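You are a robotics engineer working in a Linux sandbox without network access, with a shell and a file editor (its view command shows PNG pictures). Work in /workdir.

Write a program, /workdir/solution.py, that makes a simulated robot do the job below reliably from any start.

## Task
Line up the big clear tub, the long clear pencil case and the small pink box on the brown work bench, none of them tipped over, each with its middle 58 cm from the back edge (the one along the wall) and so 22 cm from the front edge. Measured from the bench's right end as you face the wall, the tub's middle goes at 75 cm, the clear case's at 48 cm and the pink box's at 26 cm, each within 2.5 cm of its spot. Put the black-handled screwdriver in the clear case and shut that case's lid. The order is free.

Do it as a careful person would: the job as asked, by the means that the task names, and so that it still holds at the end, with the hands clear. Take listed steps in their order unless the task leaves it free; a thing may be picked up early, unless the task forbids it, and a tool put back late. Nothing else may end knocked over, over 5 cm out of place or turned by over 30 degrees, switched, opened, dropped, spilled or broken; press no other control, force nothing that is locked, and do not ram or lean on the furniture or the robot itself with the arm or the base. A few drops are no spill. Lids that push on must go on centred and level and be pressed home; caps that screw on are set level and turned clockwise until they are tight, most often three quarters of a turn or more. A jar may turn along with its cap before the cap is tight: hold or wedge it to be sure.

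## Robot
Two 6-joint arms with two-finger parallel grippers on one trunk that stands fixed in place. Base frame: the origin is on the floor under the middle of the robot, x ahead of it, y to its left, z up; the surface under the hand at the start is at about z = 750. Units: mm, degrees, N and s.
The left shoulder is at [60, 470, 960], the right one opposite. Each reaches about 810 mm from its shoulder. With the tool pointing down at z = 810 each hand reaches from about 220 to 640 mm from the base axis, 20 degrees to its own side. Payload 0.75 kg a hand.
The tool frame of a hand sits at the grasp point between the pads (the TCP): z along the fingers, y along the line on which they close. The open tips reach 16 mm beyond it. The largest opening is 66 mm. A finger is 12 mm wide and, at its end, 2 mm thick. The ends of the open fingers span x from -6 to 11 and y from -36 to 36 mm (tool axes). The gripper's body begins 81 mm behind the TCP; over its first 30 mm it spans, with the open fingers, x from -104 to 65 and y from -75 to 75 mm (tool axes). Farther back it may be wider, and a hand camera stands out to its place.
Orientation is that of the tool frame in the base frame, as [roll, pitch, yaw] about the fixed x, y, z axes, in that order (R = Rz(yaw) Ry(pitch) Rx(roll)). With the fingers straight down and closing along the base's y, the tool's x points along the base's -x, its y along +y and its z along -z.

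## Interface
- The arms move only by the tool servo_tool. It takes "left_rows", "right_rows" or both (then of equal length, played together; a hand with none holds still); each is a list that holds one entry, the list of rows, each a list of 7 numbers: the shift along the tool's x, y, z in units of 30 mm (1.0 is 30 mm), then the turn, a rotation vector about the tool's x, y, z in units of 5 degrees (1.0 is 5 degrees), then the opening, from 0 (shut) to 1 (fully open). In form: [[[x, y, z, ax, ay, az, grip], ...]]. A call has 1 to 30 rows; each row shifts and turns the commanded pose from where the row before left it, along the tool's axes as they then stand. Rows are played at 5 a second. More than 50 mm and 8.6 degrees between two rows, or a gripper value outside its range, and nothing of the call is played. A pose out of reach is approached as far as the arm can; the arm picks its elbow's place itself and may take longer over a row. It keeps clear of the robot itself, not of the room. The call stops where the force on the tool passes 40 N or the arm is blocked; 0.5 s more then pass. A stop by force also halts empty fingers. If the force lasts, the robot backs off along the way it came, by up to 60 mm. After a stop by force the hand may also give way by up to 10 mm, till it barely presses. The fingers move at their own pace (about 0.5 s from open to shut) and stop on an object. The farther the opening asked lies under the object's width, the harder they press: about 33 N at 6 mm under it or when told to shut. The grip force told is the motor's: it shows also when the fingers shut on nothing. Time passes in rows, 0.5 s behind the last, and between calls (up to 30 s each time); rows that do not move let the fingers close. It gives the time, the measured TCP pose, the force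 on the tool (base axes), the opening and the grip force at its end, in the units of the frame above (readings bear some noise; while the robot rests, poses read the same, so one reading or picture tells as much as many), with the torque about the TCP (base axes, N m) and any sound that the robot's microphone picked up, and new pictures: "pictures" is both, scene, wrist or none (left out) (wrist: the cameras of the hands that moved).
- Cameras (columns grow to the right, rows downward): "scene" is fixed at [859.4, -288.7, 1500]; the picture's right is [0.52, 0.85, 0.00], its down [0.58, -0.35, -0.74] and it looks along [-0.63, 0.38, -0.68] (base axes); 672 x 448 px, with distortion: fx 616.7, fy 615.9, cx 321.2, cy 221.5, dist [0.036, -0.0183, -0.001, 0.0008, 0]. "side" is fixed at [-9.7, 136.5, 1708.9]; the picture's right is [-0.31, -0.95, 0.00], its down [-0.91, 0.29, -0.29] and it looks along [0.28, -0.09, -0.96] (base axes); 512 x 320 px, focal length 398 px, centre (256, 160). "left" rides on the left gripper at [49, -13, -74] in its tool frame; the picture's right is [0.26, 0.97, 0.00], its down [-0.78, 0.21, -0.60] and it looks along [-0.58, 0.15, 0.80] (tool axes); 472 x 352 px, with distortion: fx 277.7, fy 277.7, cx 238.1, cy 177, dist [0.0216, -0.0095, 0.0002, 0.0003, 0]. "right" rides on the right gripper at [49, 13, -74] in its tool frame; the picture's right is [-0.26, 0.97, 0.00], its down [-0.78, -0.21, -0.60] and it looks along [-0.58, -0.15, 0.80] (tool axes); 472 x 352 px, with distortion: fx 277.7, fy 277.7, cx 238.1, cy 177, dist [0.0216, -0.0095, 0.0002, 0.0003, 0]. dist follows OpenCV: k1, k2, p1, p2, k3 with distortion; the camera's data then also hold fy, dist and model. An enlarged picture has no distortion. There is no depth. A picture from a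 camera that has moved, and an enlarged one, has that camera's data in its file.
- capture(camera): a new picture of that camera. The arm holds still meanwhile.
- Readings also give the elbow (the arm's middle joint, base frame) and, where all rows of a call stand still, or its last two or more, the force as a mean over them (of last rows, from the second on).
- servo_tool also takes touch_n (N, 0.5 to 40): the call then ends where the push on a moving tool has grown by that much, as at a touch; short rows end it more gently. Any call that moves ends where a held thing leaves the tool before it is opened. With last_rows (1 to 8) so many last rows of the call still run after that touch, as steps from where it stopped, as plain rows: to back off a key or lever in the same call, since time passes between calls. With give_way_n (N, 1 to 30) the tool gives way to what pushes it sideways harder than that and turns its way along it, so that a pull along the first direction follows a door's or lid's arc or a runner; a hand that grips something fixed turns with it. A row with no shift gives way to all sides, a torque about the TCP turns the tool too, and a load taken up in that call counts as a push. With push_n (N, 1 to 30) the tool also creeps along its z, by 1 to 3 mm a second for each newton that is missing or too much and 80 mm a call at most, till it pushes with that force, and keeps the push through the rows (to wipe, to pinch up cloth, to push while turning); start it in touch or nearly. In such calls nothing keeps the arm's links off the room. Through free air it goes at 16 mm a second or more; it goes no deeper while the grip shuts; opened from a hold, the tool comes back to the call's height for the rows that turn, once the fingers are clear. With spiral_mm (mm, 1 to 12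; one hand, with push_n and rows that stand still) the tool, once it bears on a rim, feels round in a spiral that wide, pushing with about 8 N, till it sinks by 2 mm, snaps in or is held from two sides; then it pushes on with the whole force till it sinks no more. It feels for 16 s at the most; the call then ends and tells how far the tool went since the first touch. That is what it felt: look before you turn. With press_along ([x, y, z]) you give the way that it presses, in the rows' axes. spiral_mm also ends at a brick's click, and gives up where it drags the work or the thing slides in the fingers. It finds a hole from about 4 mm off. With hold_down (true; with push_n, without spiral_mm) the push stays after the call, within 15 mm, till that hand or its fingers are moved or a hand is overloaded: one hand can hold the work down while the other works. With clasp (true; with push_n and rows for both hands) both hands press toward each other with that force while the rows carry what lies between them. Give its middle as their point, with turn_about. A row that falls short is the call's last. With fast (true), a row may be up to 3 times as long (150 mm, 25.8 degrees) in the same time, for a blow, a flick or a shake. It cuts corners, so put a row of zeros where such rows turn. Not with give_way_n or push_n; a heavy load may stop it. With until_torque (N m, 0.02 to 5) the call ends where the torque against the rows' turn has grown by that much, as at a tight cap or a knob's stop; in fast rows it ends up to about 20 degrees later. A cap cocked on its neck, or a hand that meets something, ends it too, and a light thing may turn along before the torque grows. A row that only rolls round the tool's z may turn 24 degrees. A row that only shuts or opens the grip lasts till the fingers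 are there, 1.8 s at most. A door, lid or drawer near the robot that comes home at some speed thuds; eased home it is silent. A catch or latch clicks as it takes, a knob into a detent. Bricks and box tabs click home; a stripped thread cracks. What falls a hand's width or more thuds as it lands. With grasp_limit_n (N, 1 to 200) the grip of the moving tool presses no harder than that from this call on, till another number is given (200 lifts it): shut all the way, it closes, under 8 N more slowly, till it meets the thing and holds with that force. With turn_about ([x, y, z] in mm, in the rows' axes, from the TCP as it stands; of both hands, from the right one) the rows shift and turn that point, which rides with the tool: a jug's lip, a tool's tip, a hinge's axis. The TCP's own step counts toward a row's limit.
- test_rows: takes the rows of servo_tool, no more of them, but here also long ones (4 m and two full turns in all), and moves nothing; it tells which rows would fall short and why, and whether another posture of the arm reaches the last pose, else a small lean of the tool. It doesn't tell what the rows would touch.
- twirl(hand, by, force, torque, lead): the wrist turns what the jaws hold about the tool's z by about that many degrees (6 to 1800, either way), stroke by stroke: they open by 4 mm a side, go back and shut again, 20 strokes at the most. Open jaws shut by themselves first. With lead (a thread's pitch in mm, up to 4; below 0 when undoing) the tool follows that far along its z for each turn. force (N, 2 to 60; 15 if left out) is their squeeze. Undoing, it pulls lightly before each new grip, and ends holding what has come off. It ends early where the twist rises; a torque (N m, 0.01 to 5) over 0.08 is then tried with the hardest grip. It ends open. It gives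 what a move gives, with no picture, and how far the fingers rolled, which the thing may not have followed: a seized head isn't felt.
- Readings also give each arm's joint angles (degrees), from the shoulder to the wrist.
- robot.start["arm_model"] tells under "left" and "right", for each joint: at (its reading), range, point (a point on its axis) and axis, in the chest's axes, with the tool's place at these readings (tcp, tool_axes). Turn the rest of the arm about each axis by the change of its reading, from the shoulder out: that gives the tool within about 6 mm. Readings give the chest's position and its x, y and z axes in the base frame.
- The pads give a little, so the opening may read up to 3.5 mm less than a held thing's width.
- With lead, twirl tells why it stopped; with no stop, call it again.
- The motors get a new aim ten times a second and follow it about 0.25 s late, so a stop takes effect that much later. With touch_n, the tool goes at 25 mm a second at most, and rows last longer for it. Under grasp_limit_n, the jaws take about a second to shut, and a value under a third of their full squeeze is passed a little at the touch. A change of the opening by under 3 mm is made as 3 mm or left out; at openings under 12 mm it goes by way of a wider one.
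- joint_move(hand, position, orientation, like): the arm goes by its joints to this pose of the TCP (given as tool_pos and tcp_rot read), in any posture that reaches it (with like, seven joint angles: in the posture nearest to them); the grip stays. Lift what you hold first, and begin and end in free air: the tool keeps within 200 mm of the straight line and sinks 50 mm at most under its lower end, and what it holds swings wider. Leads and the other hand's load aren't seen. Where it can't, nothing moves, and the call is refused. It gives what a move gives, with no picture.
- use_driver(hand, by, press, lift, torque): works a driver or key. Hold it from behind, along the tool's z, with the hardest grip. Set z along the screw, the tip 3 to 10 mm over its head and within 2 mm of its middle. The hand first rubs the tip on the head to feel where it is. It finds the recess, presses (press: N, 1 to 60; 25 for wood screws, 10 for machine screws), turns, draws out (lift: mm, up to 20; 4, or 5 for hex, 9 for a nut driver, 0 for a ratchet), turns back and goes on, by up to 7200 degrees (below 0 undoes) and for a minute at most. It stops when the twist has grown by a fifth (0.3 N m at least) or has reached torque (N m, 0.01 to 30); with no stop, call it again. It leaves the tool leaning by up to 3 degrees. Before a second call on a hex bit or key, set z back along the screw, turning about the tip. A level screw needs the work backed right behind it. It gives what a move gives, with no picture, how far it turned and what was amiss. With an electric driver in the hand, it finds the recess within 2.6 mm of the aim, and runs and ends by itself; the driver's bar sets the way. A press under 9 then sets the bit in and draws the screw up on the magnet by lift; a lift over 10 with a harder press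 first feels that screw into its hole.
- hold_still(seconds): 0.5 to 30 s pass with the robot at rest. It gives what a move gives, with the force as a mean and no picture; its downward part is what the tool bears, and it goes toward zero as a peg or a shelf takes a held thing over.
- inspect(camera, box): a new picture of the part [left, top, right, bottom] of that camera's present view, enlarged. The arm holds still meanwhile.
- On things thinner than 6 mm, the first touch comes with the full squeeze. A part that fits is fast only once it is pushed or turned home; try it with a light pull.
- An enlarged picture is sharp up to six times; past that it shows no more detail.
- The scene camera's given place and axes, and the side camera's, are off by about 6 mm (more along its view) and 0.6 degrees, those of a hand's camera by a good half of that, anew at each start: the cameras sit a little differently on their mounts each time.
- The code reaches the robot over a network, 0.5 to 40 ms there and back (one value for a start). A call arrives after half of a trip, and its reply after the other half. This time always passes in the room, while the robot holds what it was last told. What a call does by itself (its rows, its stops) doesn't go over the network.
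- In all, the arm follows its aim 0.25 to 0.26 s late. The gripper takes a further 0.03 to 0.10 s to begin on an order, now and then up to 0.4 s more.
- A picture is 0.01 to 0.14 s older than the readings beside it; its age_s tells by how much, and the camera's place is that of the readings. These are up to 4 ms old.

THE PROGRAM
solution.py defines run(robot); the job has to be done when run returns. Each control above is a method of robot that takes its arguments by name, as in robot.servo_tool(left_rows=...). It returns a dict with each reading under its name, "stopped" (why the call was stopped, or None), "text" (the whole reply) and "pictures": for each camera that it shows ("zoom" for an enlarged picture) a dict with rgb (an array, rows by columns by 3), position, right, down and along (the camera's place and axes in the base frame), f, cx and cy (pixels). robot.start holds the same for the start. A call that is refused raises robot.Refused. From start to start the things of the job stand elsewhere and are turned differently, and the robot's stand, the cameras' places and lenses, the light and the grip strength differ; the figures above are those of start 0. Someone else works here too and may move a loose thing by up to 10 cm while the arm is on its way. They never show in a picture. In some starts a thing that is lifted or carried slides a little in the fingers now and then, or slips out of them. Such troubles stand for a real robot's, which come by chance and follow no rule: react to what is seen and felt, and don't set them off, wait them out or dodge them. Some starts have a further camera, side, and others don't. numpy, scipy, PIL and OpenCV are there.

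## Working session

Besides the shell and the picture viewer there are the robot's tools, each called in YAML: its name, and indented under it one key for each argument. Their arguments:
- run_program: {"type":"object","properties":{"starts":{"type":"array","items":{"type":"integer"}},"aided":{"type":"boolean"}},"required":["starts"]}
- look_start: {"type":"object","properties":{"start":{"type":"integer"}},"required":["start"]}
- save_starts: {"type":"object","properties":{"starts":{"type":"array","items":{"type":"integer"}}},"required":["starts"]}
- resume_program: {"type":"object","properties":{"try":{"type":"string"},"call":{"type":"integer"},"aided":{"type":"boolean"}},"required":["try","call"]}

Start 0 reads:
t: 0.0
left_tool_pos: [359.1, 214.8, 1039.4]
left_tcp_rot: [179.6, -0.5, 179.9]
left_contact_force: [0.2, 0.6, -0.6]
left_torque: [0.03, 0.02, -0.01]
left_finger_gap: 66.0
left_grip_force: 0.2
left_joint angles: [40.5, 7.0, 0.0, 85.2, 0.0, 88.5, 40.3]
left_elbow: [133.2, 408.1, 1249.9]
right_tool_pos: [332.4, -122.1, 1020.2]
right_tcp_rot: [-179.4, -0.5, 180.0]
right_contact_force: [-0.9, -0.3, 0.2]
right_torque: [0.0, -0.02, -0.02]
right_finger_gap: 66.0
right_grip_force: 0.2
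right_joint angles: [51.9, 17.0, 0.0, 74.8, 0.0, 89.0, 51.9]
right_elbow: [149.2, -355.9, 1229.1]
chest position: [-0.2, -0.0, 960.0]
chest axes: [[1.0, -0.0002, 0.0], [0.0002, 1.0, 0.0], [0.0, 0.0, 1.0]]
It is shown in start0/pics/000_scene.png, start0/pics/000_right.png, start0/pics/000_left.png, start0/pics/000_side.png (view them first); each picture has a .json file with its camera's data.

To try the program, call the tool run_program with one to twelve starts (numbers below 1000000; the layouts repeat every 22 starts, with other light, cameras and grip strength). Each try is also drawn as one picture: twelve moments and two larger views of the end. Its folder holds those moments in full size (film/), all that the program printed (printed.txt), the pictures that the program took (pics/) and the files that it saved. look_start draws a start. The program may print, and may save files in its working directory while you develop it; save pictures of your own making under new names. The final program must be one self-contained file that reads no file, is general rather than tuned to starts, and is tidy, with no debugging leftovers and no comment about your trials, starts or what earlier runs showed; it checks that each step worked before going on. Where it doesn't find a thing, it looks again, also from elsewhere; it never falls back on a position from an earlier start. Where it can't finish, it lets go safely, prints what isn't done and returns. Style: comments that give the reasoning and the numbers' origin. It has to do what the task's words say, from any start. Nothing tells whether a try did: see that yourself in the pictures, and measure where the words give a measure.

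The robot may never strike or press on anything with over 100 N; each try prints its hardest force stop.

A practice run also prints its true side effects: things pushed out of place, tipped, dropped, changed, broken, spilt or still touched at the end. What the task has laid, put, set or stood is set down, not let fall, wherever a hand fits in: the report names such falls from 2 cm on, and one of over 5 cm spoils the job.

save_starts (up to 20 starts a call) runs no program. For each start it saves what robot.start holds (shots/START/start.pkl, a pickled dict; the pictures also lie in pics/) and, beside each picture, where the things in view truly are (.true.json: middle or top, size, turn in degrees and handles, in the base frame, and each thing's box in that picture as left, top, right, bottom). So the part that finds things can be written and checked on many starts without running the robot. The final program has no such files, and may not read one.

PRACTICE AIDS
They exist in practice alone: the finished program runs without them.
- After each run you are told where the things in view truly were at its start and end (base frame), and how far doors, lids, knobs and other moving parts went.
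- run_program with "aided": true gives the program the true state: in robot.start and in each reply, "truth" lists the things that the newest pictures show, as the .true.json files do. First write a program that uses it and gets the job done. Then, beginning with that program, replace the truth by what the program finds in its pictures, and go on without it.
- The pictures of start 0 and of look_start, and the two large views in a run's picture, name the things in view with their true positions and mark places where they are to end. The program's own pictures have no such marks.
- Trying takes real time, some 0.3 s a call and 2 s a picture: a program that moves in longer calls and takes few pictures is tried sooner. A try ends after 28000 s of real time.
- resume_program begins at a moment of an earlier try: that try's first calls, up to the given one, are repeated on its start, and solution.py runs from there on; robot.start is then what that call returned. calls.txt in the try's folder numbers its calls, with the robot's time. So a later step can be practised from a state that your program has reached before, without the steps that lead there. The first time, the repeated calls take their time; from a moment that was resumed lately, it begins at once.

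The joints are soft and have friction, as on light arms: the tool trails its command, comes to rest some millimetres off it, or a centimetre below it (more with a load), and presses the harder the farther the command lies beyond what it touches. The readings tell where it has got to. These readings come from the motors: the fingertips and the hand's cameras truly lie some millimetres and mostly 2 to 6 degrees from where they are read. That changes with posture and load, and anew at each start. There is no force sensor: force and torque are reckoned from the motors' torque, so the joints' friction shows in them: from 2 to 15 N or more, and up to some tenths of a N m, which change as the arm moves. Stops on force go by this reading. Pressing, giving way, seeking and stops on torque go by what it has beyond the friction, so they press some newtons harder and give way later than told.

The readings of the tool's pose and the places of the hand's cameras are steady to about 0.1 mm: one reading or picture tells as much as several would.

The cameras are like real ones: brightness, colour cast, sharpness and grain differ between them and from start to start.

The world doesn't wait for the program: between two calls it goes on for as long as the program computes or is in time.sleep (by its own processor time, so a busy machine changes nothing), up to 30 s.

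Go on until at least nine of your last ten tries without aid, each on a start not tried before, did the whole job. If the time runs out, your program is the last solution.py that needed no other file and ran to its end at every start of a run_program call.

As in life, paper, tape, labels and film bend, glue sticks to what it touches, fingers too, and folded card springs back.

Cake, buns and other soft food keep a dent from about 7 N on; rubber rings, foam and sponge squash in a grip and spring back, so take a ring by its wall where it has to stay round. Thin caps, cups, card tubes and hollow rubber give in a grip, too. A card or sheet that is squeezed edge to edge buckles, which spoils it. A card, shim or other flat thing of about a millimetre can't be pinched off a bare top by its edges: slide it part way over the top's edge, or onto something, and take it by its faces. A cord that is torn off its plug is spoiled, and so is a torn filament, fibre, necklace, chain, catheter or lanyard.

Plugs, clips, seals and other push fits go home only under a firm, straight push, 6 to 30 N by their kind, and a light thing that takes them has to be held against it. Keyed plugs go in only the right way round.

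```bash
cd /workdir; ls -laR . | head -50; nproc; free -g; python3 -V; python3 -c "import cv2, numpy, scipy; print(cv2.__version__, numpy.__version__, scipy.__version__)"; pip list 2>/dev/null
```

```text
.:
total 16
drwxr-xr-x  4 agent agent 4096 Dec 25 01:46 .
drwxr-xr-x 22 root  root  4096 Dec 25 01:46 ..
drwxr-xr-x  2 agent agent 4096 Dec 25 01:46 pics
drwxr-xr-x  3 agent agent 4096 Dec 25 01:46 start0

./pics:
total 8
drwxr-xr-x 2 agent agent 4096 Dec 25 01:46 .
drwxr-xr-x 4 agent agent 4096 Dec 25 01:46 ..

./start0:
total 12
drwxr-xr-x 3 agent agent 4096 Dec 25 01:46 .
drwxr-xr-x 4 agent agent 4096 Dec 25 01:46 ..
drwxr-xr-x 2 agent agent 4096 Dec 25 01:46 pics

./start0/pics:
total 1212
drwxr-xr-x 2 agent agent   4096 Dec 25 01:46 .
drwxr-xr-x 3 agent agent   4096 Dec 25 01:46 ..
-rw-r--r-- 1 agent agent    273 Jan  1  1970 000_left.json
-rw-r--r-- 1 agent agent 197506 Jan  1  1970 000_left.png
-rw-r--r-- 1 agent agent    274 Jan  1  1970 000_right.json
-rw-r--r-- 1 agent agent 255132 Jan  1  1970 000_right.png
-rw-r--r-- 1 agent agent    271 Jan  1  1970 000_scene.json
-rw-r--r-- 1 agent agent 478549 Jan  1  1970 000_scene.png
-rw-r--r-- 1 agent agent    196 Jan  1  1970 000_side.json
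-rw-r--r-- 1 agent agent 276186 Jan  1  1970 000_side.png
2
               total        used        free      shared  buff/cache   available
Mem:               3           0           3           0           0           3
Swap:              0           0           0
Python 3.13.15
4.12.0 2.3.5 1.16.1
```

View /workdir/start0/pics/000_scene.png

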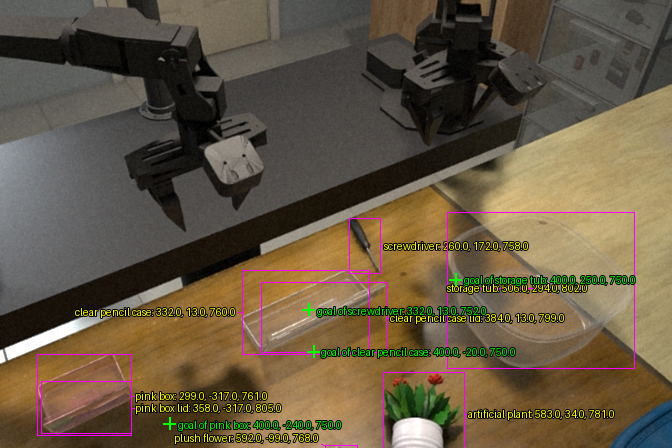

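View /workdir/start0/pics/000_right.png

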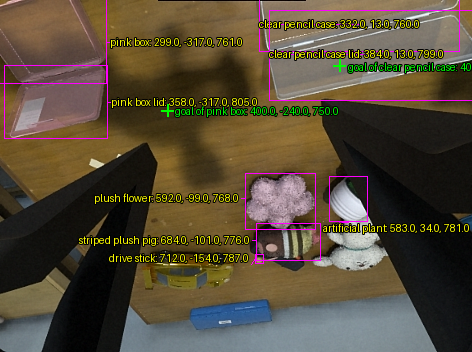

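View /workdir/start0/pics/000_left.png

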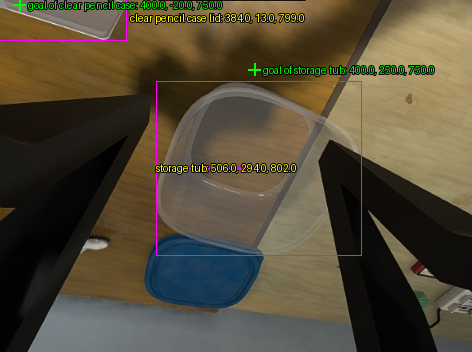

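View /workdir/start0/pics/000_side.png

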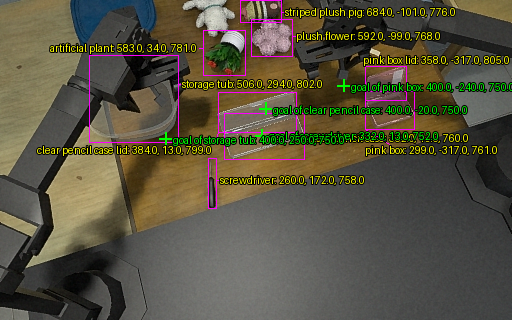

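save_starts:
  starts: [0,1,2,3,4,5,6,7,8,9,10,11,12,13,14,15,16,17,18,19]

```text
shots/0: start.pkl, pics/000_scene.true.json, pics/000_right.true.json, pics/000_left.true.json, pics/000_side.true.json
shots/1: start.pkl, pics/000_scene.true.json, pics/000_right.true.json, pics/000_left.true.json, pics/000_side.true.json
shots/2: start.pkl, pics/000_scene.true.json, pics/000_right.true.json, pics/000_left.true.json, pics/000_side.true.json
shots/3: start.pkl, pics/000_scene.true.json, pics/000_right.true.json, pics/000_left.true.json, pics/000_side.true.json
shots/4: start.pkl, pics/000_scene.true.json, pics/000_right.true.json, pics/000_left.true.json, pics/000_side.true.json
shots/5: start.pkl, pics/000_scene.true.json, pics/000_right.true.json, pics/000_left.true.json, pics/000_side.true.json
shots/6: start.pkl, pics/000_scene.true.json, pics/000_right.true.json, pics/000_left.true.json, pics/000_side.true.json
shots/7: start.pkl, pics/000_scene.true.json, pics/000_right.true.json, pics/000_left.true.json, pics/000_side.true.json
shots/8: start.pkl, pics/000_scene.true.json, pics/000_right.true.json, pics/000_left.true.json, pics/000_side.true.json
shots/9: start.pkl, pics/000_scene.true.json, pics/000_right.true.json, pics/000_left.true.json, pics/000_side.true.json
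shots/10: start.pkl, pics/000_scene.true.json, pics/000_right.true.json, pics/000_left.true.json, pics/000_side.true.json
shots/11: start.pkl, pics/000_scene.true.json, pics/000_right.true.json, pics/000_left.true.json, pics/000_side.true.json
shots/12: start.pkl, pics/000_scene.true.json, pics/000_right.true.json, pics/000_left.true.json, pics/000_side.true.json
shots/13: start.pkl, pics/000_scene.true.json, pics/000_right.true.json, pics/000_left.true.json, pics/000_side.true.json
shots/14: start.pkl, pics/000_scene.true.json, pics/000_right.true.json, pics/000_left.true.json, pics/000_side.true.json
shots/15: start.pkl, pics/000_scene.true.json, pics/000_right.true.json, pics/000_left.true.json, pics/000_side.true.json
shots/16: start.pkl, pics/000_scene.true.json, pics/000_right.true.json, pics/000_left.true.json, pics/000_side.true.json
shots/17: start.pkl, pics/000_scene.true.json, pics/000_right.true.json, pics/000_left.true.json, pics/000_side.true.json
shots/18: start.pkl, pics/000_scene.true.json, pics/000_right.true.json, pics/000_left.true.json, pics/000_side.true.json
shots/19: start.pkl, pics/000_scene.true.json, pics/000_right.true.json, pics/000_left.true.json, pics/000_side.true.json
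```

```bash
cd /workdir; cat start0/pics/*.json
```

```text
{"position": [311.2, 201.3, 1113.7], "right": [-0.2538, 0.9673, 0.0093], "down": [0.7809, 0.1992, 0.592], "along": [0.5708, 0.1575, -0.8058], "f": 277.7, "cx": 238.1, "cy": 177.0, "fy": 277.7, "dist": [0.0216, -0.0095, 0.0002, 0.0003, 0], "model": "radial", "age_s": 0.031}{"position": [283.5, -107.8, 1093.3], "right": [0.2571, 0.9663, -0.0127], "down": [0.78, -0.1998, 0.593], "along": [0.5705, -0.1624, -0.8051], "f": 277.7, "cx": 238.1, "cy": 177.0, "fy": 277.7, "dist": [0.0216, -0.0095, 0.0002, 0.0003, 0], "model": "radial", "age_s": 0.034}{"position": [859.4, -288.7, 1500.0], "right": [0.5213, 0.8534, 0.0], "down": [0.578, -0.3531, -0.7357], "along": [-0.6278, 0.3835, -0.6773], "f": 616.7, "cx": 321.2, "cy": 221.5, "fy": 615.9, "dist": [0.036, -0.0183, -0.001, 0.0008, 0], "model": "radial", "age_s": 0.03}{"position": [-9.7, 136.5, 1708.9], "right": [-0.3077, -0.9515, 0.0], "down": [-0.9092, 0.2941, -0.2946], "along": [0.2803, -0.0907, -0.9556], "f": 397.6, "cx": 256.0, "cy": 160.0, "age_s": 0.037}
```

save_starts:
  starts: [20,21,22,23,24,25,26,27,28,29,30,31,32,33,34,35,36,37,38,39]

```text
shots/20: start.pkl, pics/000_scene.true.json, pics/000_right.true.json, pics/000_left.true.json, pics/000_side.true.json
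shots/21: start.pkl, pics/000_scene.true.json, pics/000_right.true.json, pics/000_left.true.json, pics/000_side.true.json
shots/22: start.pkl, pics/000_scene.true.json, pics/000_right.true.json, pics/000_left.true.json, pics/000_side.true.json
shots/23: start.pkl, pics/000_scene.true.json, pics/000_right.true.json, pics/000_left.true.json, pics/000_side.true.json
shots/24: start.pkl, pics/000_scene.true.json, pics/000_right.true.json, pics/000_left.true.json, pics/000_side.true.json
shots/25: start.pkl, pics/000_scene.true.json, pics/000_right.true.json, pics/000_left.true.json, pics/000_side.true.json
shots/26: start.pkl, pics/000_scene.true.json, pics/000_right.true.json, pics/000_left.true.json, pics/000_side.true.json
shots/27: start.pkl, pics/000_scene.true.json, pics/000_right.true.json, pics/000_left.true.json, pics/000_side.true.json
shots/28: start.pkl, pics/000_scene.true.json, pics/000_right.true.json, pics/000_left.true.json, pics/000_side.true.json
shots/29: start.pkl, pics/000_scene.true.json, pics/000_right.true.json, pics/000_left.true.json, pics/000_side.true.json
shots/30: start.pkl, pics/000_scene.true.json, pics/000_right.true.json, pics/000_left.true.json, pics/000_side.true.json
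shots/31: start.pkl, pics/000_scene.true.json, pics/000_right.true.json, pics/000_left.true.json, pics/000_side.true.json
shots/32: start.pkl, pics/000_scene.true.json, pics/000_right.true.json, pics/000_left.true.json, pics/000_side.true.json
shots/33: start.pkl, pics/000_scene.true.json, pics/000_right.true.json, pics/000_left.true.json, pics/000_side.true.json
shots/34: start.pkl, pics/000_scene.true.json, pics/000_right.true.json, pics/000_left.true.json, pics/000_side.true.json
shots/35: start.pkl, pics/000_scene.true.json, pics/000_right.true.json, pics/000_left.true.json, pics/000_side.true.json
shots/36: start.pkl, pics/000_scene.true.json, pics/000_right.true.json, pics/000_left.true.json, pics/000_side.true.json
shots/37: start.pkl, pics/000_scene.true.json, pics/000_right.true.json, pics/000_left.true.json, pics/000_side.true.json
shots/38: start.pkl, pics/000_scene.true.json, pics/000_right.true.json, pics/000_left.true.json, pics/000_side.true.json
shots/39: start.pkl, pics/000_scene.true.json, pics/000_right.true.json, pics/000_left.true.json, pics/000_side.true.json
```

```bash
cd /workdir; ls shots/0 shots/0/pics; cat shots/0/pics/000_scene.true.json; echo; cat shots/0/pics/000_side.true.json; python3 -c "
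import pickle
d=pickle.load(open('shots/0/start.pkl','rb'))
for k,v in d.items():
    if k=='pictures':
        for c,p in v.items(): print(c,{a:(b if a!='rgb' else b.shape) for a,b in p.items()})
    else: print(k,v)
"
```

```text
shots/0:
pics
start.pkl

shots/0/pics:
000_left.json
000_left.png
000_left.true.json
000_right.json
000_right.png
000_right.true.json
000_scene.json
000_scene.png
000_scene.true.json
000_side.json
000_side.png
000_side.true.json
{"time_s": 0.0, "things": [{"name": "clear pencil case", "centre": [332.0, 13.0, 760.0], "size": [194.0, 65.0, 20.0], "yaw": -90.0, "tilt": 0, "foot_top_z": [750.0, 770.0], "box": [242, 270, 369, 354]}, {"name": "work bench", "top": [580.0, 160.0, 750.0], "size": [1300.0, 780.0], "yaw": -90.0}, {"name": "screwdriver", "centre": [260.0, 172.0, 758.0], "size": [134.0, 19.0, 16.0], "yaw": -14.0, "tilt": 0, "foot_top_z": [750.0, 766.0], "box": [349, 218, 380, 273]}, {"name": "clear pencil case", "top": [332.0, 13.0, 752.0], "size": [186.0, 56.0], "yaw": -90.0}, {"name": "clear pencil case lid", "centre": [384.0, 13.0, 799.0], "handles": [[394.0, 13.0, 830.0]], "moves": "turns", "axis": [0.0, 1.0, 0.0], "pivot": [364.0, 13.0, 770.0], "now": 115.0, "shut_open": [0.0, 115.0], "box": [261, 282, 386, 352]}, {"name": "storage tub", "centre": [506.0, 294.0, 802.0], "size": [217.0, 217.0, 104.0], "yaw": -96.0, "tilt": 0, "foot_top_z": [750.0, 854.0], "box": [447, 212, 634, 368]}, {"name": "pink box", "centre": [299.0, -317.0, 761.0], "size": [103.0, 73.0, 22.0], "yaw": -90.0, "tilt": 0, "foot_top_z": [750.0, 772.0], "box": [37, 354, 131, 435]}, {"name": "pink box lid", "centre": [358.0, -317.0, 805.0], "handles": [[369.0, -317.0, 839.0]], "moves": "turns", "axis": [0.0, 1.0, 0.0], "pivot": [336.0, -317.0, 772.0], "now": 115.0, "shut_open":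 [0.0, 115.0], "box": [41, 381, 131, 433]}, {"name": "plush flower", "centre": [592.0, -99.0, 768.0], "corners": [[650.0, -105.0, 769.0], [601.0, -44.0, 769.0], [544.0, -118.0, 768.0], [596.0, -152.0, 765.0]], "top_z": 786.0, "box": [325, 445, 357, 456]}, {"name": "artificial plant", "centre": [583.0, 34.0, 781.0], "size": [114.0, 75.0, 114.0], "yaw": -129.0, "tilt": 88, "foot_top_z": [727.0, 834.0], "box": [383, 372, 464, 456]}, {"name": "striped plush pig", "centre": [684.0, -101.0, 776.0], "corners": [[709.0, -69.0, 776.0], [679.0, -46.0, 767.0], [660.0, -138.0, 777.0], [690.0, -150.0, 785.0]], "top_z": 803.0}, {"name": "drive stick", "centre": [712.0, -154.0, 787.0], "moves": "turns", "axis": [0.69, -0.72, 0.0], "pivot": [712.0, -154.0, 771.0], "now": -0.0, "shut_open": [0.0, 25.0]}]}
{"time_s": 0.0, "things": [{"name": "clear pencil case", "centre": [332.0, 13.0, 760.0], "size": [194.0, 65.0, 20.0], "yaw": -90.0, "tilt": 0, "foot_top_z": [750.0, 770.0], "box": [224, 113, 304, 159]}, {"name": "work bench", "top": [580.0, 160.0, 750.0], "size": [1300.0, 780.0], "yaw": -90.0}, {"name": "screwdriver", "centre": [260.0, 172.0, 758.0], "size": [134.0, 19.0, 16.0], "yaw": -14.0, "tilt": 0, "foot_top_z": [750.0, 766.0], "box": [208, 158, 216, 208]}, {"name": "clear pencil case", "top": [332.0, 13.0, 752.0], "size": [186.0, 56.0], "yaw": -90.0}, {"name": "clear pencil case lid", "centre": [384.0, 13.0, 799.0], "handles": [[394.0, 13.0, 830.0]], "moves": "turns", "axis": [0.0, 1.0, 0.0], "pivot": [364.0, 13.0, 770.0], "now": 115.0, "shut_open": [0.0, 115.0], "box": [218, 92, 296, 132]}, {"name": "storage tub", "centre": [506.0, 294.0, 802.0], "size": [217.0, 217.0, 104.0], "yaw": -96.0, "tilt": 0, "foot_top_z": [750.0, 854.0], "box": [89, 55, 178, 142]}, {"name": "pink box",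 "centre": [299.0, -317.0, 761.0], "size": [103.0, 73.0, 22.0], "yaw": -90.0, "tilt": 0, "foot_top_z": [750.0, 772.0], "box": [365, 91, 414, 129]}, {"name": "pink box lid", "centre": [358.0, -317.0, 805.0], "handles": [[369.0, -317.0, 839.0]], "moves": "turns", "axis": [0.0, 1.0, 0.0], "pivot": [336.0, -317.0, 772.0], "now": 115.0, "shut_open": [0.0, 115.0], "box": [365, 66, 406, 100]}, {"name": "plush flower", "centre": [592.0, -99.0, 768.0], "corners": [[650.0, -105.0, 769.0], [601.0, -44.0, 769.0], [544.0, -118.0, 768.0], [596.0, -152.0, 765.0]], "top_z": 786.0, "box": [251, 19, 292, 56]}, {"name": "artificial plant", "centre": [583.0, 34.0, 781.0], "size": [114.0, 75.0, 114.0], "yaw": -129.0, "tilt": 88, "foot_top_z": [727.0, 834.0], "box": [203, 30, 245, 75]}, {"name": "striped plush pig", "centre": [684.0, -101.0, 776.0], "corners": [[709.0, -69.0, 776.0], [679.0, -46.0, 767.0], [660.0, -138.0, 777.0], [690.0, -150.0, 785.0]], "top_z": 803.0, "box": [240, 0, 281, 22]}, {"name": "drive stick", "centre": [712.0, -154.0, 787.0], "moves": "turns", "axis": [0.69, -0.72, 0.0], "pivot": [712.0, -154.0, 771.0], "now": -0.0, "shut_open": [0.0, 25.0]}]}stopped None
text t: 0.0
left_tool_pos: [359.1, 214.8, 1039.4]
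left_tcp_rot: [179.6, -0.5, 179.9]
left_contact_force: [0.2, 0.6, -0.6]
left_torque: [0.03, 0.02, -0.01]
left_finger_gap: 66.0
left_grip_force: 0.2
left_joint angles: [40.5, 7.0, 0.0, 85.2, 0.0, 88.5, 40.3]
left_elbow: [133.2, 408.1, 1249.9]
right_tool_pos: [332.4, -122.1, 1020.2]
right_tcp_rot: [-179.4, -0.5, 180.0]
right_contact_force: [-0.9, -0.3, 0.2]
right_torque: [0.0, -0.02, -0.02]
right_finger_gap: 66.0
right_grip_force: 0.2
right_joint angles: [51.9, 17.0, 0.0, 74.8, 0.0, 89.0, 51.9]
right_elbow: [149.2, -355.9, 1229.1]
chest position: [-0.2, -0.0, 960.0]
chest axes: [[1.0, -0.0002, 0.0], [0.0002, 1.0, 0.0], [0.0, 0.0, 1.0]]
t 0.0
left_tool_pos [359.1, 214.8, 1039.4]
left_tcp_rot [179.6, -0.5, 179.9]
left_contact_force [0.2, 0.6, -0.6]
left_torque [0.03, 0.02, -0.01]
left_finger_gap 66.0
left_grip_force 0.2
left_joint angles [40.5, 7.0, 0.0, 85.2, 0.0, 88.5, 40.3]
left_elbow [133.2, 408.1, 1249.9]
right_tool_pos [332.4, -122.1, 1020.2]
right_tcp_rot [-179.4, -0.5, 180.0]
right_contact_force [-0.9, -0.3, 0.2]
right_torque [0.0, -0.02, -0.02]
right_finger_gap 66.0
right_grip_force 0.2
right_joint angles [51.9, 17.0, 0.0, 74.8, 0.0, 89.0, 51.9]
right_elbow [149.2, -355.9, 1229.1]
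chest position [-0.2, -0.0, 960.0]
chest axes [[1.0, -0.0002, 0.0], [0.0002, 1.0, 0.0], [0.0, 0.0, 1.0]]
scene {'position': array([ 859.4, -288.7, 1500. ]), 'right': array([0.5213, 0.8534, 0.    ]), 'down': array([ 0.578 , -0.3531, -0.7357]), 'along': array([-0.6278,  0.3835, -0.6773]), 'f': 616.7, 'cx': 321.2, 'cy': 221.5, 'fy': 615.9, 'dist': array([ 0.036 , -0.0183, -0.001 ,  0.0008,  0.    ]), 'model': 'radial', 'age_s': 0.03, 'rgb': (448, 672, 3)}
right {'position': array([ 283.5, -107.8, 1093.3]), 'right': array([ 0.2571,  0.9663, -0.0127]), 'down': array([ 0.78  , -0.1998,  0.593 ]), 'along': array([ 0.5705, -0.1624, -0.8051]), 'f': 277.7, 'cx': 238.1, 'cy': 177.0, 'fy': 277.7, 'dist': array([ 0.0216, -0.0095,  0.0002,  0.0003,  0.    ]), 'model': 'radial', 'age_s': 0.034, 'rgb': (352, 472, 3)}
left {'position': array([ 311.2,  201.3, 1113.7]), 'right': array([-0.2538,  0.9673,  0.0093]), 'down': array([0.7809, 0.1992, 0.592 ]), 'along': array([ 0.5708,  0.1575, -0.8058]), 'f': 277.7, 'cx': 238.1, 'cy': 177.0, 'fy': 277.7, 'dist': array([ 0.0216, -0.0095,  0.0002,  0.0003,  0.    ]), 'model': 'radial', 'age_s': 0.031, 'rgb': (352, 472, 3)}
side {'position': array([  -9.7,  136.5, 1708.9]), 'right': array([-0.3077, -0.9515,  0.    ]), 'down': array([-0.9092,  0.2941, -0.2946]), 'along': array([ 0.2803, -0.0907, -0.9556]), 'f': 397.6, 'cx': 256.0, 'cy': 160.0, 'age_s': 0.037, 'rgb': (320, 512, 3)}
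arm_model {'left': {'at': [40.47, 7.01, 0.0, 85.16, 0.01, 88.53, 40.35], 'range': [[-175.0, 175.0], [-104.0, 70.0], [0.0, 0.0], [2.0, 178.0], [-175.0, 175.0], [-105.0, 126.0], [-175.0, 175.0]], 'point': [[60.0, 470.0, -48.0], [60.0, 470.0, 0.0], [60.0, 470.0, 0.0], [132.8, 407.9, 290.5], [284.8, 278.2, 282.9], [360.9, 213.3, 279.1], [359.9, 214.1, 174.4]], 'axis': [[0.0, 0.0, -1.0], [0.6491, 0.7607, 0.0], [0.0, 0.0, 0.0], [0.6491, 0.7607, 0.0], [-0.7602, 0.6486, 0.0379], [0.6491, 0.7607, -0.0002], [0.0094, -0.0077, 0.9999]], 'slides': [False, False, False, False, False, False, False], 'tcp': [359.0, 214.8, 79.4], 'tool_axes': [[-1.0, 0.0014, 0.0087], [0.0015, 1.0, 0.0077], [-0.0086, 0.0077, -0.9999]]}, 'right': {'at': [51.93, 17.01, 0.0, 74.81, 0.04, 89.0, 51.89], 'range': [[-175.0, 175.0], [-104.0, 70.0], [0.0, 0.0], [2.0, 178.0], [-175.0, 175.0], [-105.0, 126.0], [-175.0, 175.0]], 'point': [[60.0, -470.0, -48.1], [60.0, -470.0, 0.0], [60.0, -470.0, 0.0], [149.2, -356.1, 269.4], [272.5, -198.7, 263.1], [334.1, -120.0, 259.9], [333.1, -121.1, 155.2]], 'axis': [[0.0, 0.0, 1.0], [-0.7873, 0.6166, 0.0], [0.0, 0.0, 0.0], [-0.7873, 0.6166, 0.0], [0.6163, 0.7869, -0.0318], [-0.7873, 0.6166, 0.0006], [-0.0093, -0.0109, -0.9999]], 'slides': [False, False, False, False, False, False, False], 'tcp': [332.3, -122.2, 60.2], 'tool_axes': [[-1.0, 0.0002, 0.0085], [0.0001, 0.9999, -0.0109], [-0.0085, -0.0109, -0.9999]]}}
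```

```bash
cd /workdir; mkdir -p dev; cat > dev/common.py <<'E'
import pickle, json, glob, numpy as np
def load(s): return pickle.load(open(f'/workdir/shots/{s}/start.pkl','rb'))
def truth(s):
    T={}
    for f in sorted(glob.glob(f'/workdir/shots/{s}/pics/*.true.json')):
        for t in json.load(open(f))['things']:
            n=t['name']+('_top' if 'top' in t else '')
            T.setdefault(n,t)
    return T
E
python3 - <<'E'
import sys; sys.path.insert(0,'/workdir/dev')
from common import *
for s in range(40):
    T=truth(s); d=load(s)
    def f(n):
        t=T.get(n)
        if not t: return 'NONE'
        return f"{t.get('centre',t.get('top'))} y{t.get('yaw')} {t.get('now','')}"
    print(s, list(d['pictures']), 'bench',f('work bench_top'),T['work bench_top']['size'])
    print('    case',f('clear pencil case'),T['clear pencil case']['size'],'lid',f('clear pencil case lid'),'| sd',f('screwdriver'),T['screwdriver']['size'])
    print('    tub',f('storage tub'),T['storage tub']['size'],'| pink',f('pink box'),T['pink box']['size'],f('pink box lid'))
E
```

```text
0 ['scene', 'right', 'left', 'side'] bench [580.0, 160.0, 750.0] y-90.0  [1300.0, 780.0]
    case [332.0, 13.0, 760.0] y-90.0  [194.0, 65.0, 20.0] lid [384.0, 13.0, 799.0] yNone 115.0 | sd [260.0, 172.0, 758.0] y-14.0  [134.0, 19.0, 16.0]
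    tub [506.0, 294.0, 802.0] y-96.0  [217.0, 217.0, 104.0] | pink [299.0, -317.0, 761.0] y-90.0  [103.0, 73.0, 22.0] [358.0, -317.0, 805.0] yNone 115.0
1 ['scene', 'right', 'left', 'side'] bench [630.0, 160.0, 750.0] y-90.0  [1300.0, 780.0]
    case [359.0, -101.0, 760.0] y-90.0  [194.0, 65.0, 20.0] lid [412.0, -101.0, 799.0] yNone 115.0 | sd [270.0, 285.0, 758.0] y56.0  [134.0, 19.0, 16.0]
    tub [614.0, 267.0, 802.0] y96.0  [217.0, 217.0, 104.0] | pink [368.0, -279.0, 761.0] y-90.0  [103.0, 73.0, 22.0] [427.0, -279.0, 805.0] yNone 115.0
2 ['scene', 'right', 'left', 'side'] bench [580.0, 110.0, 750.0] y-90.0  [1300.0, 780.0]
    case [282.0, -27.0, 760.0] y-90.0  [194.0, 65.0, 20.0] lid [335.0, -27.0, 799.0] yNone 115.0 | sd [273.0, 124.0, 758.0] y-154.0  [134.0, 19.0, 16.0]
    tub [516.0, 231.0, 802.0] y-6.0  [217.0, 217.0, 104.0] | pink [275.0, -272.0, 761.0] y-90.0  [103.0, 73.0, 22.0] [334.0, -272.0, 805.0] yNone 115.0
3 ['scene', 'right', 'left', 'side'] bench [580.0, 160.0, 750.0] y-90.0  [1300.0, 780.0]
    case [307.0, 47.0, 760.0] y-90.0  [194.0, 65.0, 20.0] lid [359.0, 47.0, 799.0] yNone 115.0 | sd [239.0, 71.0, 758.0] y-91.0  [134.0, 19.0, 16.0]
    tub [510.0, 291.0, 802.0] y4.0  [217.0, 217.0, 104.0] | pink [289.0, -258.0, 761.0] y-90.0  [103.0, 73.0, 22.0] [347.0, -258.0, 805.0] yNone 115.0
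4 ['scene', 'right', 'left', 'side'] bench [580.0, 110.0, 750.0] y-90.0  [1300.0, 780.0]
    case [298.0, -116.0, 760.0] y-90.0  [194.0, 65.0, 20.0] lid [351.0, -116.0, 799.0] yNone 115.0 | sd [302.0, 187.0, 758.0] y151.0  [134.0, 19.0, 16.0]
    tub [535.0, 208.0, 802.0] y-178.0  [217.0, 217.0, 104.0] | pink [287.0, -402.0, 761.0] y-90.0  [103.0, 73.0, 22.0] [346.0, -402.0, 805.0] yNone 115.0
5 ['scene', 'right', 'left', 'side'] bench [580.0, 110.0, 750.0] y-90.0  [1300.0, 780.0]
    case [308.0, 14.0, 760.0] y-90.0  [194.0, 65.0, 20.0] lid [360.0, 14.0, 799.0] yNone 115.0 | sd [323.0, 207.0, 758.0] y-118.0  [134.0, 19.0, 16.0]
    tub [520.0, 210.0, 802.0] y-90.0  [217.0, 217.0, 104.0] | pink [339.0, -287.0, 761.0] y-90.0  [103.0, 73.0, 22.0] [398.0, -287.0, 805.0] yNone 115.0
6 ['scene', 'right', 'left', 'side'] bench [630.0, 110.0, 750.0] y-90.0  [1300.0, 780.0]
    case [330.0, -129.0, 760.0] y-90.0  [194.0, 65.0, 20.0] lid [383.0, -129.0, 799.0] yNone 115.0 | sd [283.0, 244.0, 758.0] y177.0  [134.0, 19.0, 16.0]
    tub [570.0, 210.0, 802.0] y-90.0  [217.0, 217.0, 104.0] | pink [344.0, -409.0, 761.0] y-90.0  [103.0, 73.0, 22.0] [403.0, -409.0, 805.0] yNone 115.0
7 ['scene', 'right', 'left', 'side'] bench [630.0, 210.0, 750.0] y-90.0  [1300.0, 780.0]
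    case [328.0, -19.0, 760.0] y-90.0  [194.0, 65.0, 20.0] lid [380.0, -19.0, 799.0] yNone 115.0 | sd [292.0, 285.0, 758.0] y68.0  [134.0, 19.0, 16.0]
    tub [557.0, 340.0, 802.0] y-1.0  [217.0, 217.0, 104.0] | pink [335.0, -313.0, 761.0] y-90.0  [103.0, 73.0, 22.0] [393.0, -313.0, 805.0] yNone 115.0
8 ['scene', 'right', 'left', 'side'] bench [680.0, 160.0, 750.0] y-90.0  [1300.0, 780.0]
    case [419.0, -30.0, 760.0] y-90.0  [194.0, 65.0, 20.0] lid [472.0, -30.0, 799.0] yNone 115.0 | sd [328.0, 168.0, 758.0] y-30.0  [134.0, 19.0, 16.0]
    tub [639.0, 298.0, 802.0] y-6.0  [217.0, 217.0, 104.0] | pink [410.0, -249.0, 761.0] y-90.0  [103.0, 73.0, 22.0] [469.0, -249.0, 805.0] yNone 115.0
9 ['scene', 'right', 'left', 'side'] bench [580.0, 110.0, 750.0] y-90.0  [1300.0, 780.0]
    case [286.0, -55.0, 760.0] y-90.0  [194.0, 65.0, 20.0] lid [338.0, -55.0, 799.0] yNone 115.0 | sd [310.0, 183.0, 758.0] y-35.0  [134.0, 19.0, 16.0]
    tub [535.0, 250.0, 802.0] y84.0  [217.0, 217.0, 104.0] | pink [277.0, -391.0, 761.0] y-90.0  [103.0, 73.0, 22.0] [335.0, -391.0, 805.0] yNone 115.0
10 ['scene', 'right', 'left', 'side'] bench [630.0, 210.0, 750.0] y-90.0  [1300.0, 780.0]
    case [353.0, -7.0, 760.0] y-90.0  [194.0, 65.0, 20.0] lid [405.0, -7.0, 799.0] yNone 115.0 | sd [260.0, 126.0, 758.0] y115.0  [134.0, 19.0, 16.0]
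    tub [570.0, 310.0, 802.0] y-90.0  [217.0, 217.0, 104.0] | pink [354.0, -168.0, 761.0] y-90.0  [103.0, 73.0, 22.0] [412.0, -168.0, 805.0] yNone 115.0
11 ['scene', 'right', 'left', 'side'] bench [580.0, 110.0, 750.0] y-90.0  [1300.0, 780.0]
    case [261.0, -130.0, 760.0] y-90.0  [194.0, 65.0, 20.0] lid [313.0, -130.0, 799.0] yNone 115.0 | sd [243.0, 70.0, 758.0] y-120.0  [134.0, 19.0, 16.0]
    tub [505.0, 316.0, 802.0] y90.0  [217.0, 217.0, 104.0] | pink [247.0, -292.0, 761.0] y-90.0  [103.0, 73.0, 22.0] [305.0, -292.0, 805.0] yNone 115.0
12 ['scene', 'right', 'left', 'side'] bench [630.0, 160.0, 750.0] y-90.0  [1300.0, 780.0]
    case [332.0, -107.0, 760.0] y-90.0  [194.0, 65.0, 20.0] lid [385.0, -107.0, 799.0] yNone 115.0 | sd [370.0, 156.0, 758.0] y-88.0  [134.0, 19.0, 16.0]
    tub [566.0, 326.0, 802.0] y174.0  [217.0, 217.0, 104.0] | pink [356.0, -321.0, 761.0] y-90.0  [103.0, 73.0, 22.0] [415.0, -321.0, 805.0] yNone 115.0
13 ['scene', 'right', 'left', 'side'] bench [580.0, 160.0, 750.0] y-90.0  [1300.0, 780.0]
    case [249.0, -97.0, 760.0] y-90.0  [194.0, 65.0, 20.0] lid [302.0, -97.0, 799.0] yNone 115.0 | sd [297.0, 180.0, 758.0] y-68.0  [134.0, 19.0, 16.0]
    tub [503.0, 259.0, 802.0] y176.0  [217.0, 217.0, 104.0] | pink [277.0, -372.0, 761.0] y-90.0  [103.0, 73.0, 22.0] [336.0, -372.0, 805.0] yNone 115.0
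14 ['scene', 'right', 'left', 'side'] bench [630.0, 160.0, 750.0] y-90.0  [1300.0, 780.0]
    case [320.0, -124.0, 760.0] y-90.0  [194.0, 65.0, 20.0] lid [373.0, -124.0, 799.0] yNone 115.0 | sd [371.0, 213.0, 758.0] y-34.0  [134.0, 19.0, 16.0]
    tub [580.0, 274.0, 802.0] y-84.0  [217.0, 217.0, 104.0] | pink [344.0, -329.0, 761.0] y-90.0  [103.0, 73.0, 22.0] [403.0, -329.0, 805.0] yNone 115.0
15 ['scene', 'right', 'left', 'side'] bench [580.0, 160.0, 750.0] y-90.0  [1300.0, 780.0]
    case [297.0, -64.0, 760.0] y-90.0  [194.0, 65.0, 20.0] lid [349.0, -64.0, 799.0] yNone 115.0 | sd [255.0, 214.0, 758.0] y-38.0  [134.0, 19.0, 16.0]
    tub [532.0, 260.0, 802.0] y2.0  [217.0, 217.0, 104.0] | pink [282.0, -342.0, 761.0] y-90.0  [103.0, 73.0, 22.0] [340.0, -342.0, 805.0] yNone 115.0
16 ['scene', 'right', 'left', 'side'] bench [630.0, 160.0, 750.0] y-90.0  [1300.0, 780.0]
    case [363.0, 27.0, 760.0] y-90.0  [194.0, 65.0, 20.0] lid [415.0, 27.0, 799.0] yNone 115.0 | sd [331.0, 257.0, 758.0] y-133.0  [134.0, 19.0, 16.0]
    tub [582.0, 300.0, 802.0] y94.0  [217.0, 217.0, 104.0] | pink [330.0, -253.0, 761.0] y-90.0  [103.0, 73.0, 22.0] [389.0, -253.0, 805.0] yNone 115.0
17 ['scene', 'right', 'left', 'side'] bench [580.0, 160.0, 750.0] y-90.0  [1300.0, 780.0]
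    case [307.0, -54.0, 760.0] y-90.0  [194.0, 65.0, 20.0] lid [360.0, -54.0, 799.0] yNone 115.0 | sd [344.0, 186.0, 758.0] y116.0  [134.0, 19.0, 16.0]
    tub [539.0, 320.0, 802.0] y2.0  [217.0, 217.0, 104.0] | pink [291.0, -280.0, 761.0] y-90.0  [103.0, 73.0, 22.0] [350.0, -280.0, 805.0] yNone 115.0
18 ['scene', 'right', 'left', 'side'] bench [580.0, 110.0, 750.0] y-90.0  [1300.0, 780.0]
    case [321.0, -128.0, 760.0] y-90.0  [194.0, 65.0, 20.0] lid [374.0, -128.0, 799.0] yNone 115.0 | sd [275.0, 211.0, 758.0] y-127.0  [134.0, 19.0, 16.0]
    tub [530.0, 229.0, 802.0] y-88.0  [217.0, 217.0, 104.0] | pink [299.0, -403.0, 761.0] y-90.0  [103.0, 73.0, 22.0] [358.0, -403.0, 805.0] yNone 115.0
19 ['scene', 'right', 'left', 'side'] bench [630.0, 110.0, 750.0] y-90.0  [1300.0, 780.0]
    case [332.0, -49.0, 760.0] y-90.0  [194.0, 65.0, 20.0] lid [385.0, -49.0, 799.0] yNone 115.0 | sd [247.0, 183.0, 758.0] y87.0  [134.0, 19.0, 16.0]
    tub [567.0, 265.0, 802.0] y2.0  [217.0, 217.0, 104.0] | pink [343.0, -246.0, 761.0] y-90.0  [103.0, 73.0, 22.0] [402.0, -246.0, 805.0] yNone 115.0
20 ['scene', 'right', 'left', 'side'] bench [580.0, 110.0, 750.0] y-90.0  [1300.0, 780.0]
    case [264.0, -21.0, 760.0] y-90.0  [194.0, 65.0, 20.0] lid [317.0, -21.0, 799.0] yNone 115.0 | sd [252.0, 144.0, 758.0] y159.0  [134.0, 19.0, 16.0]
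    tub [510.0, 250.0, 802.0] y87.0  [217.0, 217.0, 104.0] | pink [264.0, -288.0, 761.0] y-90.0  [103.0, 73.0, 22.0] [323.0, -288.0, 805.0] yNone 115.0
21 ['scene', 'right', 'left', 'side'] bench [630.0, 110.0, 750.0] y-90.0  [1300.0, 780.0]
    case [325.0, -114.0, 760.0] y-90.0  [194.0, 65.0, 20.0] lid [377.0, -114.0, 799.0] yNone 115.0 | sd [330.0, 210.0, 758.0] y4.0  [134.0, 19.0, 16.0]
    tub [570.0, 210.0, 802.0] y-90.0  [217.0, 217.0, 104.0] | pink [330.0, -371.0, 761.0] y-90.0  [103.0, 73.0, 22.0] [388.0, -371.0, 805.0] yNone 115.0
22 ['scene', 'right', 'left', 'side'] bench [580.0, 160.0, 750.0] y-90.0  [1300.0, 780.0]
    case [332.0, 13.0, 760.0] y-90.0  [194.0, 65.0, 20.0] lid [384.0, 13.0, 799.0] yNone 115.0 | sd [260.0, 172.0, 758.0] y-14.0  [134.0, 19.0, 16.0]
    tub [506.0, 294.0, 802.0] y-96.0  [217.0, 217.0, 104.0] | pink [300.0, -317.0, 761.0] y-90.0  [103.0, 73.0, 22.0] [358.0, -317.0, 805.0] yNone 115.0
23 ['scene', 'right', 'left', 'side'] bench [630.0, 160.0, 750.0] y-90.0  [1300.0, 780.0]
    case [359.0, -101.0, 760.0] y-90.0  [194.0, 65.0, 20.0] lid [412.0, -101.0, 799.0] yNone 115.0 | sd [270.0, 285.0, 758.0] y56.0  [134.0, 19.0, 16.0]
    tub [614.0, 267.0, 802.0] y96.0  [217.0, 217.0, 104.0] | pink [368.0, -279.0, 761.0] y-90.0  [103.0, 73.0, 22.0] [427.0, -279.0, 805.0] yNone 115.0
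24 ['scene', 'right', 'left', 'side'] bench [580.0, 110.0, 750.0] y-90.0  [1300.0, 780.0]
    case [283.0, -27.0, 760.0] y-90.0  [194.0, 65.0, 20.0] lid [335.0, -27.0, 799.0] yNone 115.0 | sd [273.0, 124.0, 758.0] y-154.0  [134.0, 19.0, 16.0]
    tub [516.0, 231.0, 802.0] y-6.0  [217.0, 217.0, 104.0] | pink [276.0, -272.0, 761.0] y-90.0  [103.0, 73.0, 22.0] [334.0, -272.0, 805.0] yNone 115.0
25 ['scene', 'right', 'left', 'side'] bench [580.0, 160.0, 750.0] y-90.0  [1300.0, 780.0]
    case [307.0, 47.0, 760.0] y-90.0  [194.0, 65.0, 20.0] lid [359.0, 47.0, 799.0] yNone 115.0 | sd [239.0, 71.0, 758.0] y-91.0  [134.0, 19.0, 16.0]
    tub [510.0, 291.0, 802.0] y4.0  [217.0, 217.0, 104.0] | pink [288.0, -258.0, 761.0] y-90.0  [103.0, 73.0, 22.0] [347.0, -258.0, 805.0] yNone 115.0
26 ['scene', 'right', 'left', 'side'] bench [580.0, 110.0, 750.0] y-90.0  [1300.0, 780.0]
    case [299.0, -116.0, 760.0] y-90.0  [194.0, 65.0, 20.0] lid [351.0, -116.0, 799.0] yNone 115.0 | sd [302.0, 187.0, 758.0] y151.0  [134.0, 19.0, 16.0]
    tub [535.0, 208.0, 802.0] y-178.0  [217.0, 217.0, 104.0] | pink [288.0, -402.0, 761.0] y-90.0  [103.0, 73.0, 22.0] [346.0, -402.0, 805.0] yNone 115.0
27 ['scene', 'right', 'left', 'side'] bench [580.0, 110.0, 750.0] y-90.0  [1300.0, 780.0]
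    case [308.0, 14.0, 760.0] y-90.0  [194.0, 65.0, 20.0] lid [360.0, 14.0, 799.0] yNone 115.0 | sd [323.0, 207.0, 758.0] y-118.0  [134.0, 19.0, 16.0]
    tub [520.0, 210.0, 802.0] y-90.0  [217.0, 217.0, 104.0] | pink [339.0, -287.0, 761.0] y-90.0  [103.0, 73.0, 22.0] [398.0, -287.0, 805.0] yNone 115.0
28 ['scene', 'right', 'left', 'side'] bench [630.0, 110.0, 750.0] y-90.0  [1300.0, 780.0]
    case [330.0, -129.0, 760.0] y-90.0  [194.0, 65.0, 20.0] lid [383.0, -129.0, 799.0] yNone 115.0 | sd [283.0, 244.0, 758.0] y177.0  [134.0, 19.0, 16.0]
    tub [570.0, 210.0, 802.0] y-90.0  [217.0, 217.0, 104.0] | pink [344.0, -409.0, 761.0] y-90.0  [103.0, 73.0, 22.0] [403.0, -409.0, 805.0] yNone 115.0
29 ['scene', 'right', 'left', 'side'] bench [630.0, 210.0, 750.0] y-90.0  [1300.0, 780.0]
    case [327.0, -19.0, 760.0] y-90.0  [194.0, 65.0, 20.0] lid [380.0, -19.0, 799.0] yNone 115.0 | sd [292.0, 285.0, 758.0] y68.0  [134.0, 19.0, 16.0]
    tub [557.0, 340.0, 802.0] y-1.0  [217.0, 217.0, 104.0] | pink [334.0, -313.0, 761.0] y-90.0  [103.0, 73.0, 22.0] [393.0, -313.0, 805.0] yNone 115.0
30 ['scene', 'right', 'left', 'side'] bench [680.0, 160.0, 750.0] y-90.0  [1300.0, 780.0]
    case [420.0, -30.0, 760.0] y-90.0  [194.0, 65.0, 20.0] lid [472.0, -30.0, 799.0] yNone 115.0 | sd [328.0, 169.0, 758.0] y-30.0  [134.0, 19.0, 16.0]
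    tub [639.0, 298.0, 802.0] y-6.0  [217.0, 217.0, 104.0] | pink [411.0, -249.0, 761.0] y-90.0  [103.0, 73.0, 22.0] [469.0, -249.0, 805.0] yNone 115.0
31 ['scene', 'right', 'left', 'side'] bench [580.0, 110.0, 750.0] y-90.0  [1300.0, 780.0]
    case [285.0, -55.0, 760.0] y-90.0  [194.0, 65.0, 20.0] lid [338.0, -55.0, 799.0] yNone 115.0 | sd [310.0, 183.0, 758.0] y-35.0  [134.0, 19.0, 16.0]
    tub [535.0, 250.0, 802.0] y84.0  [217.0, 217.0, 104.0] | pink [276.0, -391.0, 761.0] y-90.0  [103.0, 73.0, 22.0] [335.0, -391.0, 805.0] yNone 115.0
32 ['scene', 'right', 'left', 'side'] bench [630.0, 210.0, 750.0] y-90.0  [1300.0, 780.0]
    case [352.0, -7.0, 760.0] y-90.0  [194.0, 65.0, 20.0] lid [405.0, -7.0, 799.0] yNone 115.0 | sd [260.0, 126.0, 758.0] y115.0  [134.0, 19.0, 16.0]
    tub [570.0, 310.0, 802.0] y-90.0  [217.0, 217.0, 104.0] | pink [353.0, -168.0, 761.0] y-90.0  [103.0, 73.0, 22.0] [412.0, -168.0, 805.0] yNone 115.0
33 ['scene', 'right', 'left', 'side'] bench [580.0, 110.0, 750.0] y-90.0  [1300.0, 780.0]
    case [260.0, -130.0, 760.0] y-90.0  [194.0, 65.0, 20.0] lid [313.0, -130.0, 799.0] yNone 115.0 | sd [243.0, 70.0, 758.0] y-120.0  [134.0, 19.0, 16.0]
    tub [505.0, 316.0, 802.0] y90.0  [217.0, 217.0, 104.0] | pink [246.0, -292.0, 761.0] y-90.0  [103.0, 73.0, 22.0] [305.0, -292.0, 805.0] yNone 115.0
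34 ['scene', 'right', 'left', 'side'] bench [630.0, 160.0, 750.0] y-90.0  [1300.0, 780.0]
    case [332.0, -107.0, 760.0] y-90.0  [194.0, 65.0, 20.0] lid [385.0, -107.0, 799.0] yNone 115.0 | sd [370.0, 156.0, 758.0] y-88.0  [134.0, 19.0, 16.0]
    tub [566.0, 326.0, 802.0] y174.0  [217.0, 217.0, 104.0] | pink [356.0, -321.0, 761.0] y-90.0  [103.0, 73.0, 22.0] [415.0, -321.0, 805.0] yNone 115.0
35 ['scene', 'right', 'left', 'side'] bench [580.0, 160.0, 750.0] y-90.0  [1300.0, 780.0]
    case [250.0, -97.0, 760.0] y-90.0  [194.0, 65.0, 20.0] lid [302.0, -97.0, 799.0] yNone 115.0 | sd [297.0, 181.0, 758.0] y-68.0  [134.0, 19.0, 16.0]
    tub [503.0, 259.0, 802.0] y176.0  [217.0, 217.0, 104.0] | pink [278.0, -372.0, 761.0] y-90.0  [103.0, 73.0, 22.0] [336.0, -372.0, 805.0] yNone 115.0
36 ['scene', 'right', 'left', 'side'] bench [630.0, 160.0, 750.0] y-90.0  [1300.0, 780.0]
    case [320.0, -124.0, 760.0] y-90.0  [194.0, 65.0, 20.0] lid [373.0, -124.0, 799.0] yNone 115.0 | sd [371.0, 213.0, 758.0] y-34.0  [134.0, 19.0, 16.0]
    tub [580.0, 274.0, 802.0] y-84.0  [217.0, 217.0, 104.0] | pink [344.0, -329.0, 761.0] y-90.0  [103.0, 73.0, 22.0] [403.0, -329.0, 805.0] yNone 115.0
37 ['scene', 'right', 'left', 'side'] bench [580.0, 160.0, 750.0] y-90.0  [1300.0, 780.0]
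    case [296.0, -64.0, 760.0] y-90.0  [194.0, 65.0, 20.0] lid [349.0, -64.0, 799.0] yNone 115.0 | sd [255.0, 214.0, 758.0] y-38.0  [134.0, 19.0, 16.0]
    tub [532.0, 260.0, 802.0] y2.0  [217.0, 217.0, 104.0] | pink [281.0, -342.0, 761.0] y-90.0  [103.0, 73.0, 22.0] [340.0, -342.0, 805.0] yNone 115.0
38 ['scene', 'right', 'left', 'side'] bench [630.0, 160.0, 750.0] y-90.0  [1300.0, 780.0]
    case [363.0, 27.0, 760.0] y-90.0  [194.0, 65.0, 20.0] lid [415.0, 27.0, 799.0] yNone 115.0 | sd [331.0, 257.0, 758.0] y-133.0  [134.0, 19.0, 16.0]
    tub [582.0, 300.0, 802.0] y94.0  [217.0, 217.0, 104.0] | pink [330.0, -253.0, 761.0] y-90.0  [103.0, 73.0, 22.0] [389.0, -253.0, 805.0] yNone 115.0
39 ['scene', 'right', 'left', 'side'] bench [580.0, 160.0, 750.0] y-90.0  [1300.0, 780.0]
    case [307.0, -54.0, 760.0] y-90.0  [194.0, 65.0, 20.0] lid [360.0, -54.0, 799.0] yNone 115.0 | sd [344.0, 186.0, 758.0] y116.0  [134.0, 19.0, 16.0]
    tub [539.0, 320.0, 802.0] y2.0  [217.0, 217.0, 104.0] | pink [291.0, -280.0, 761.0] y-90.0  [103.0, 73.0, 22.0] [350.0, -280.0, 805.0] yNone 115.0
```

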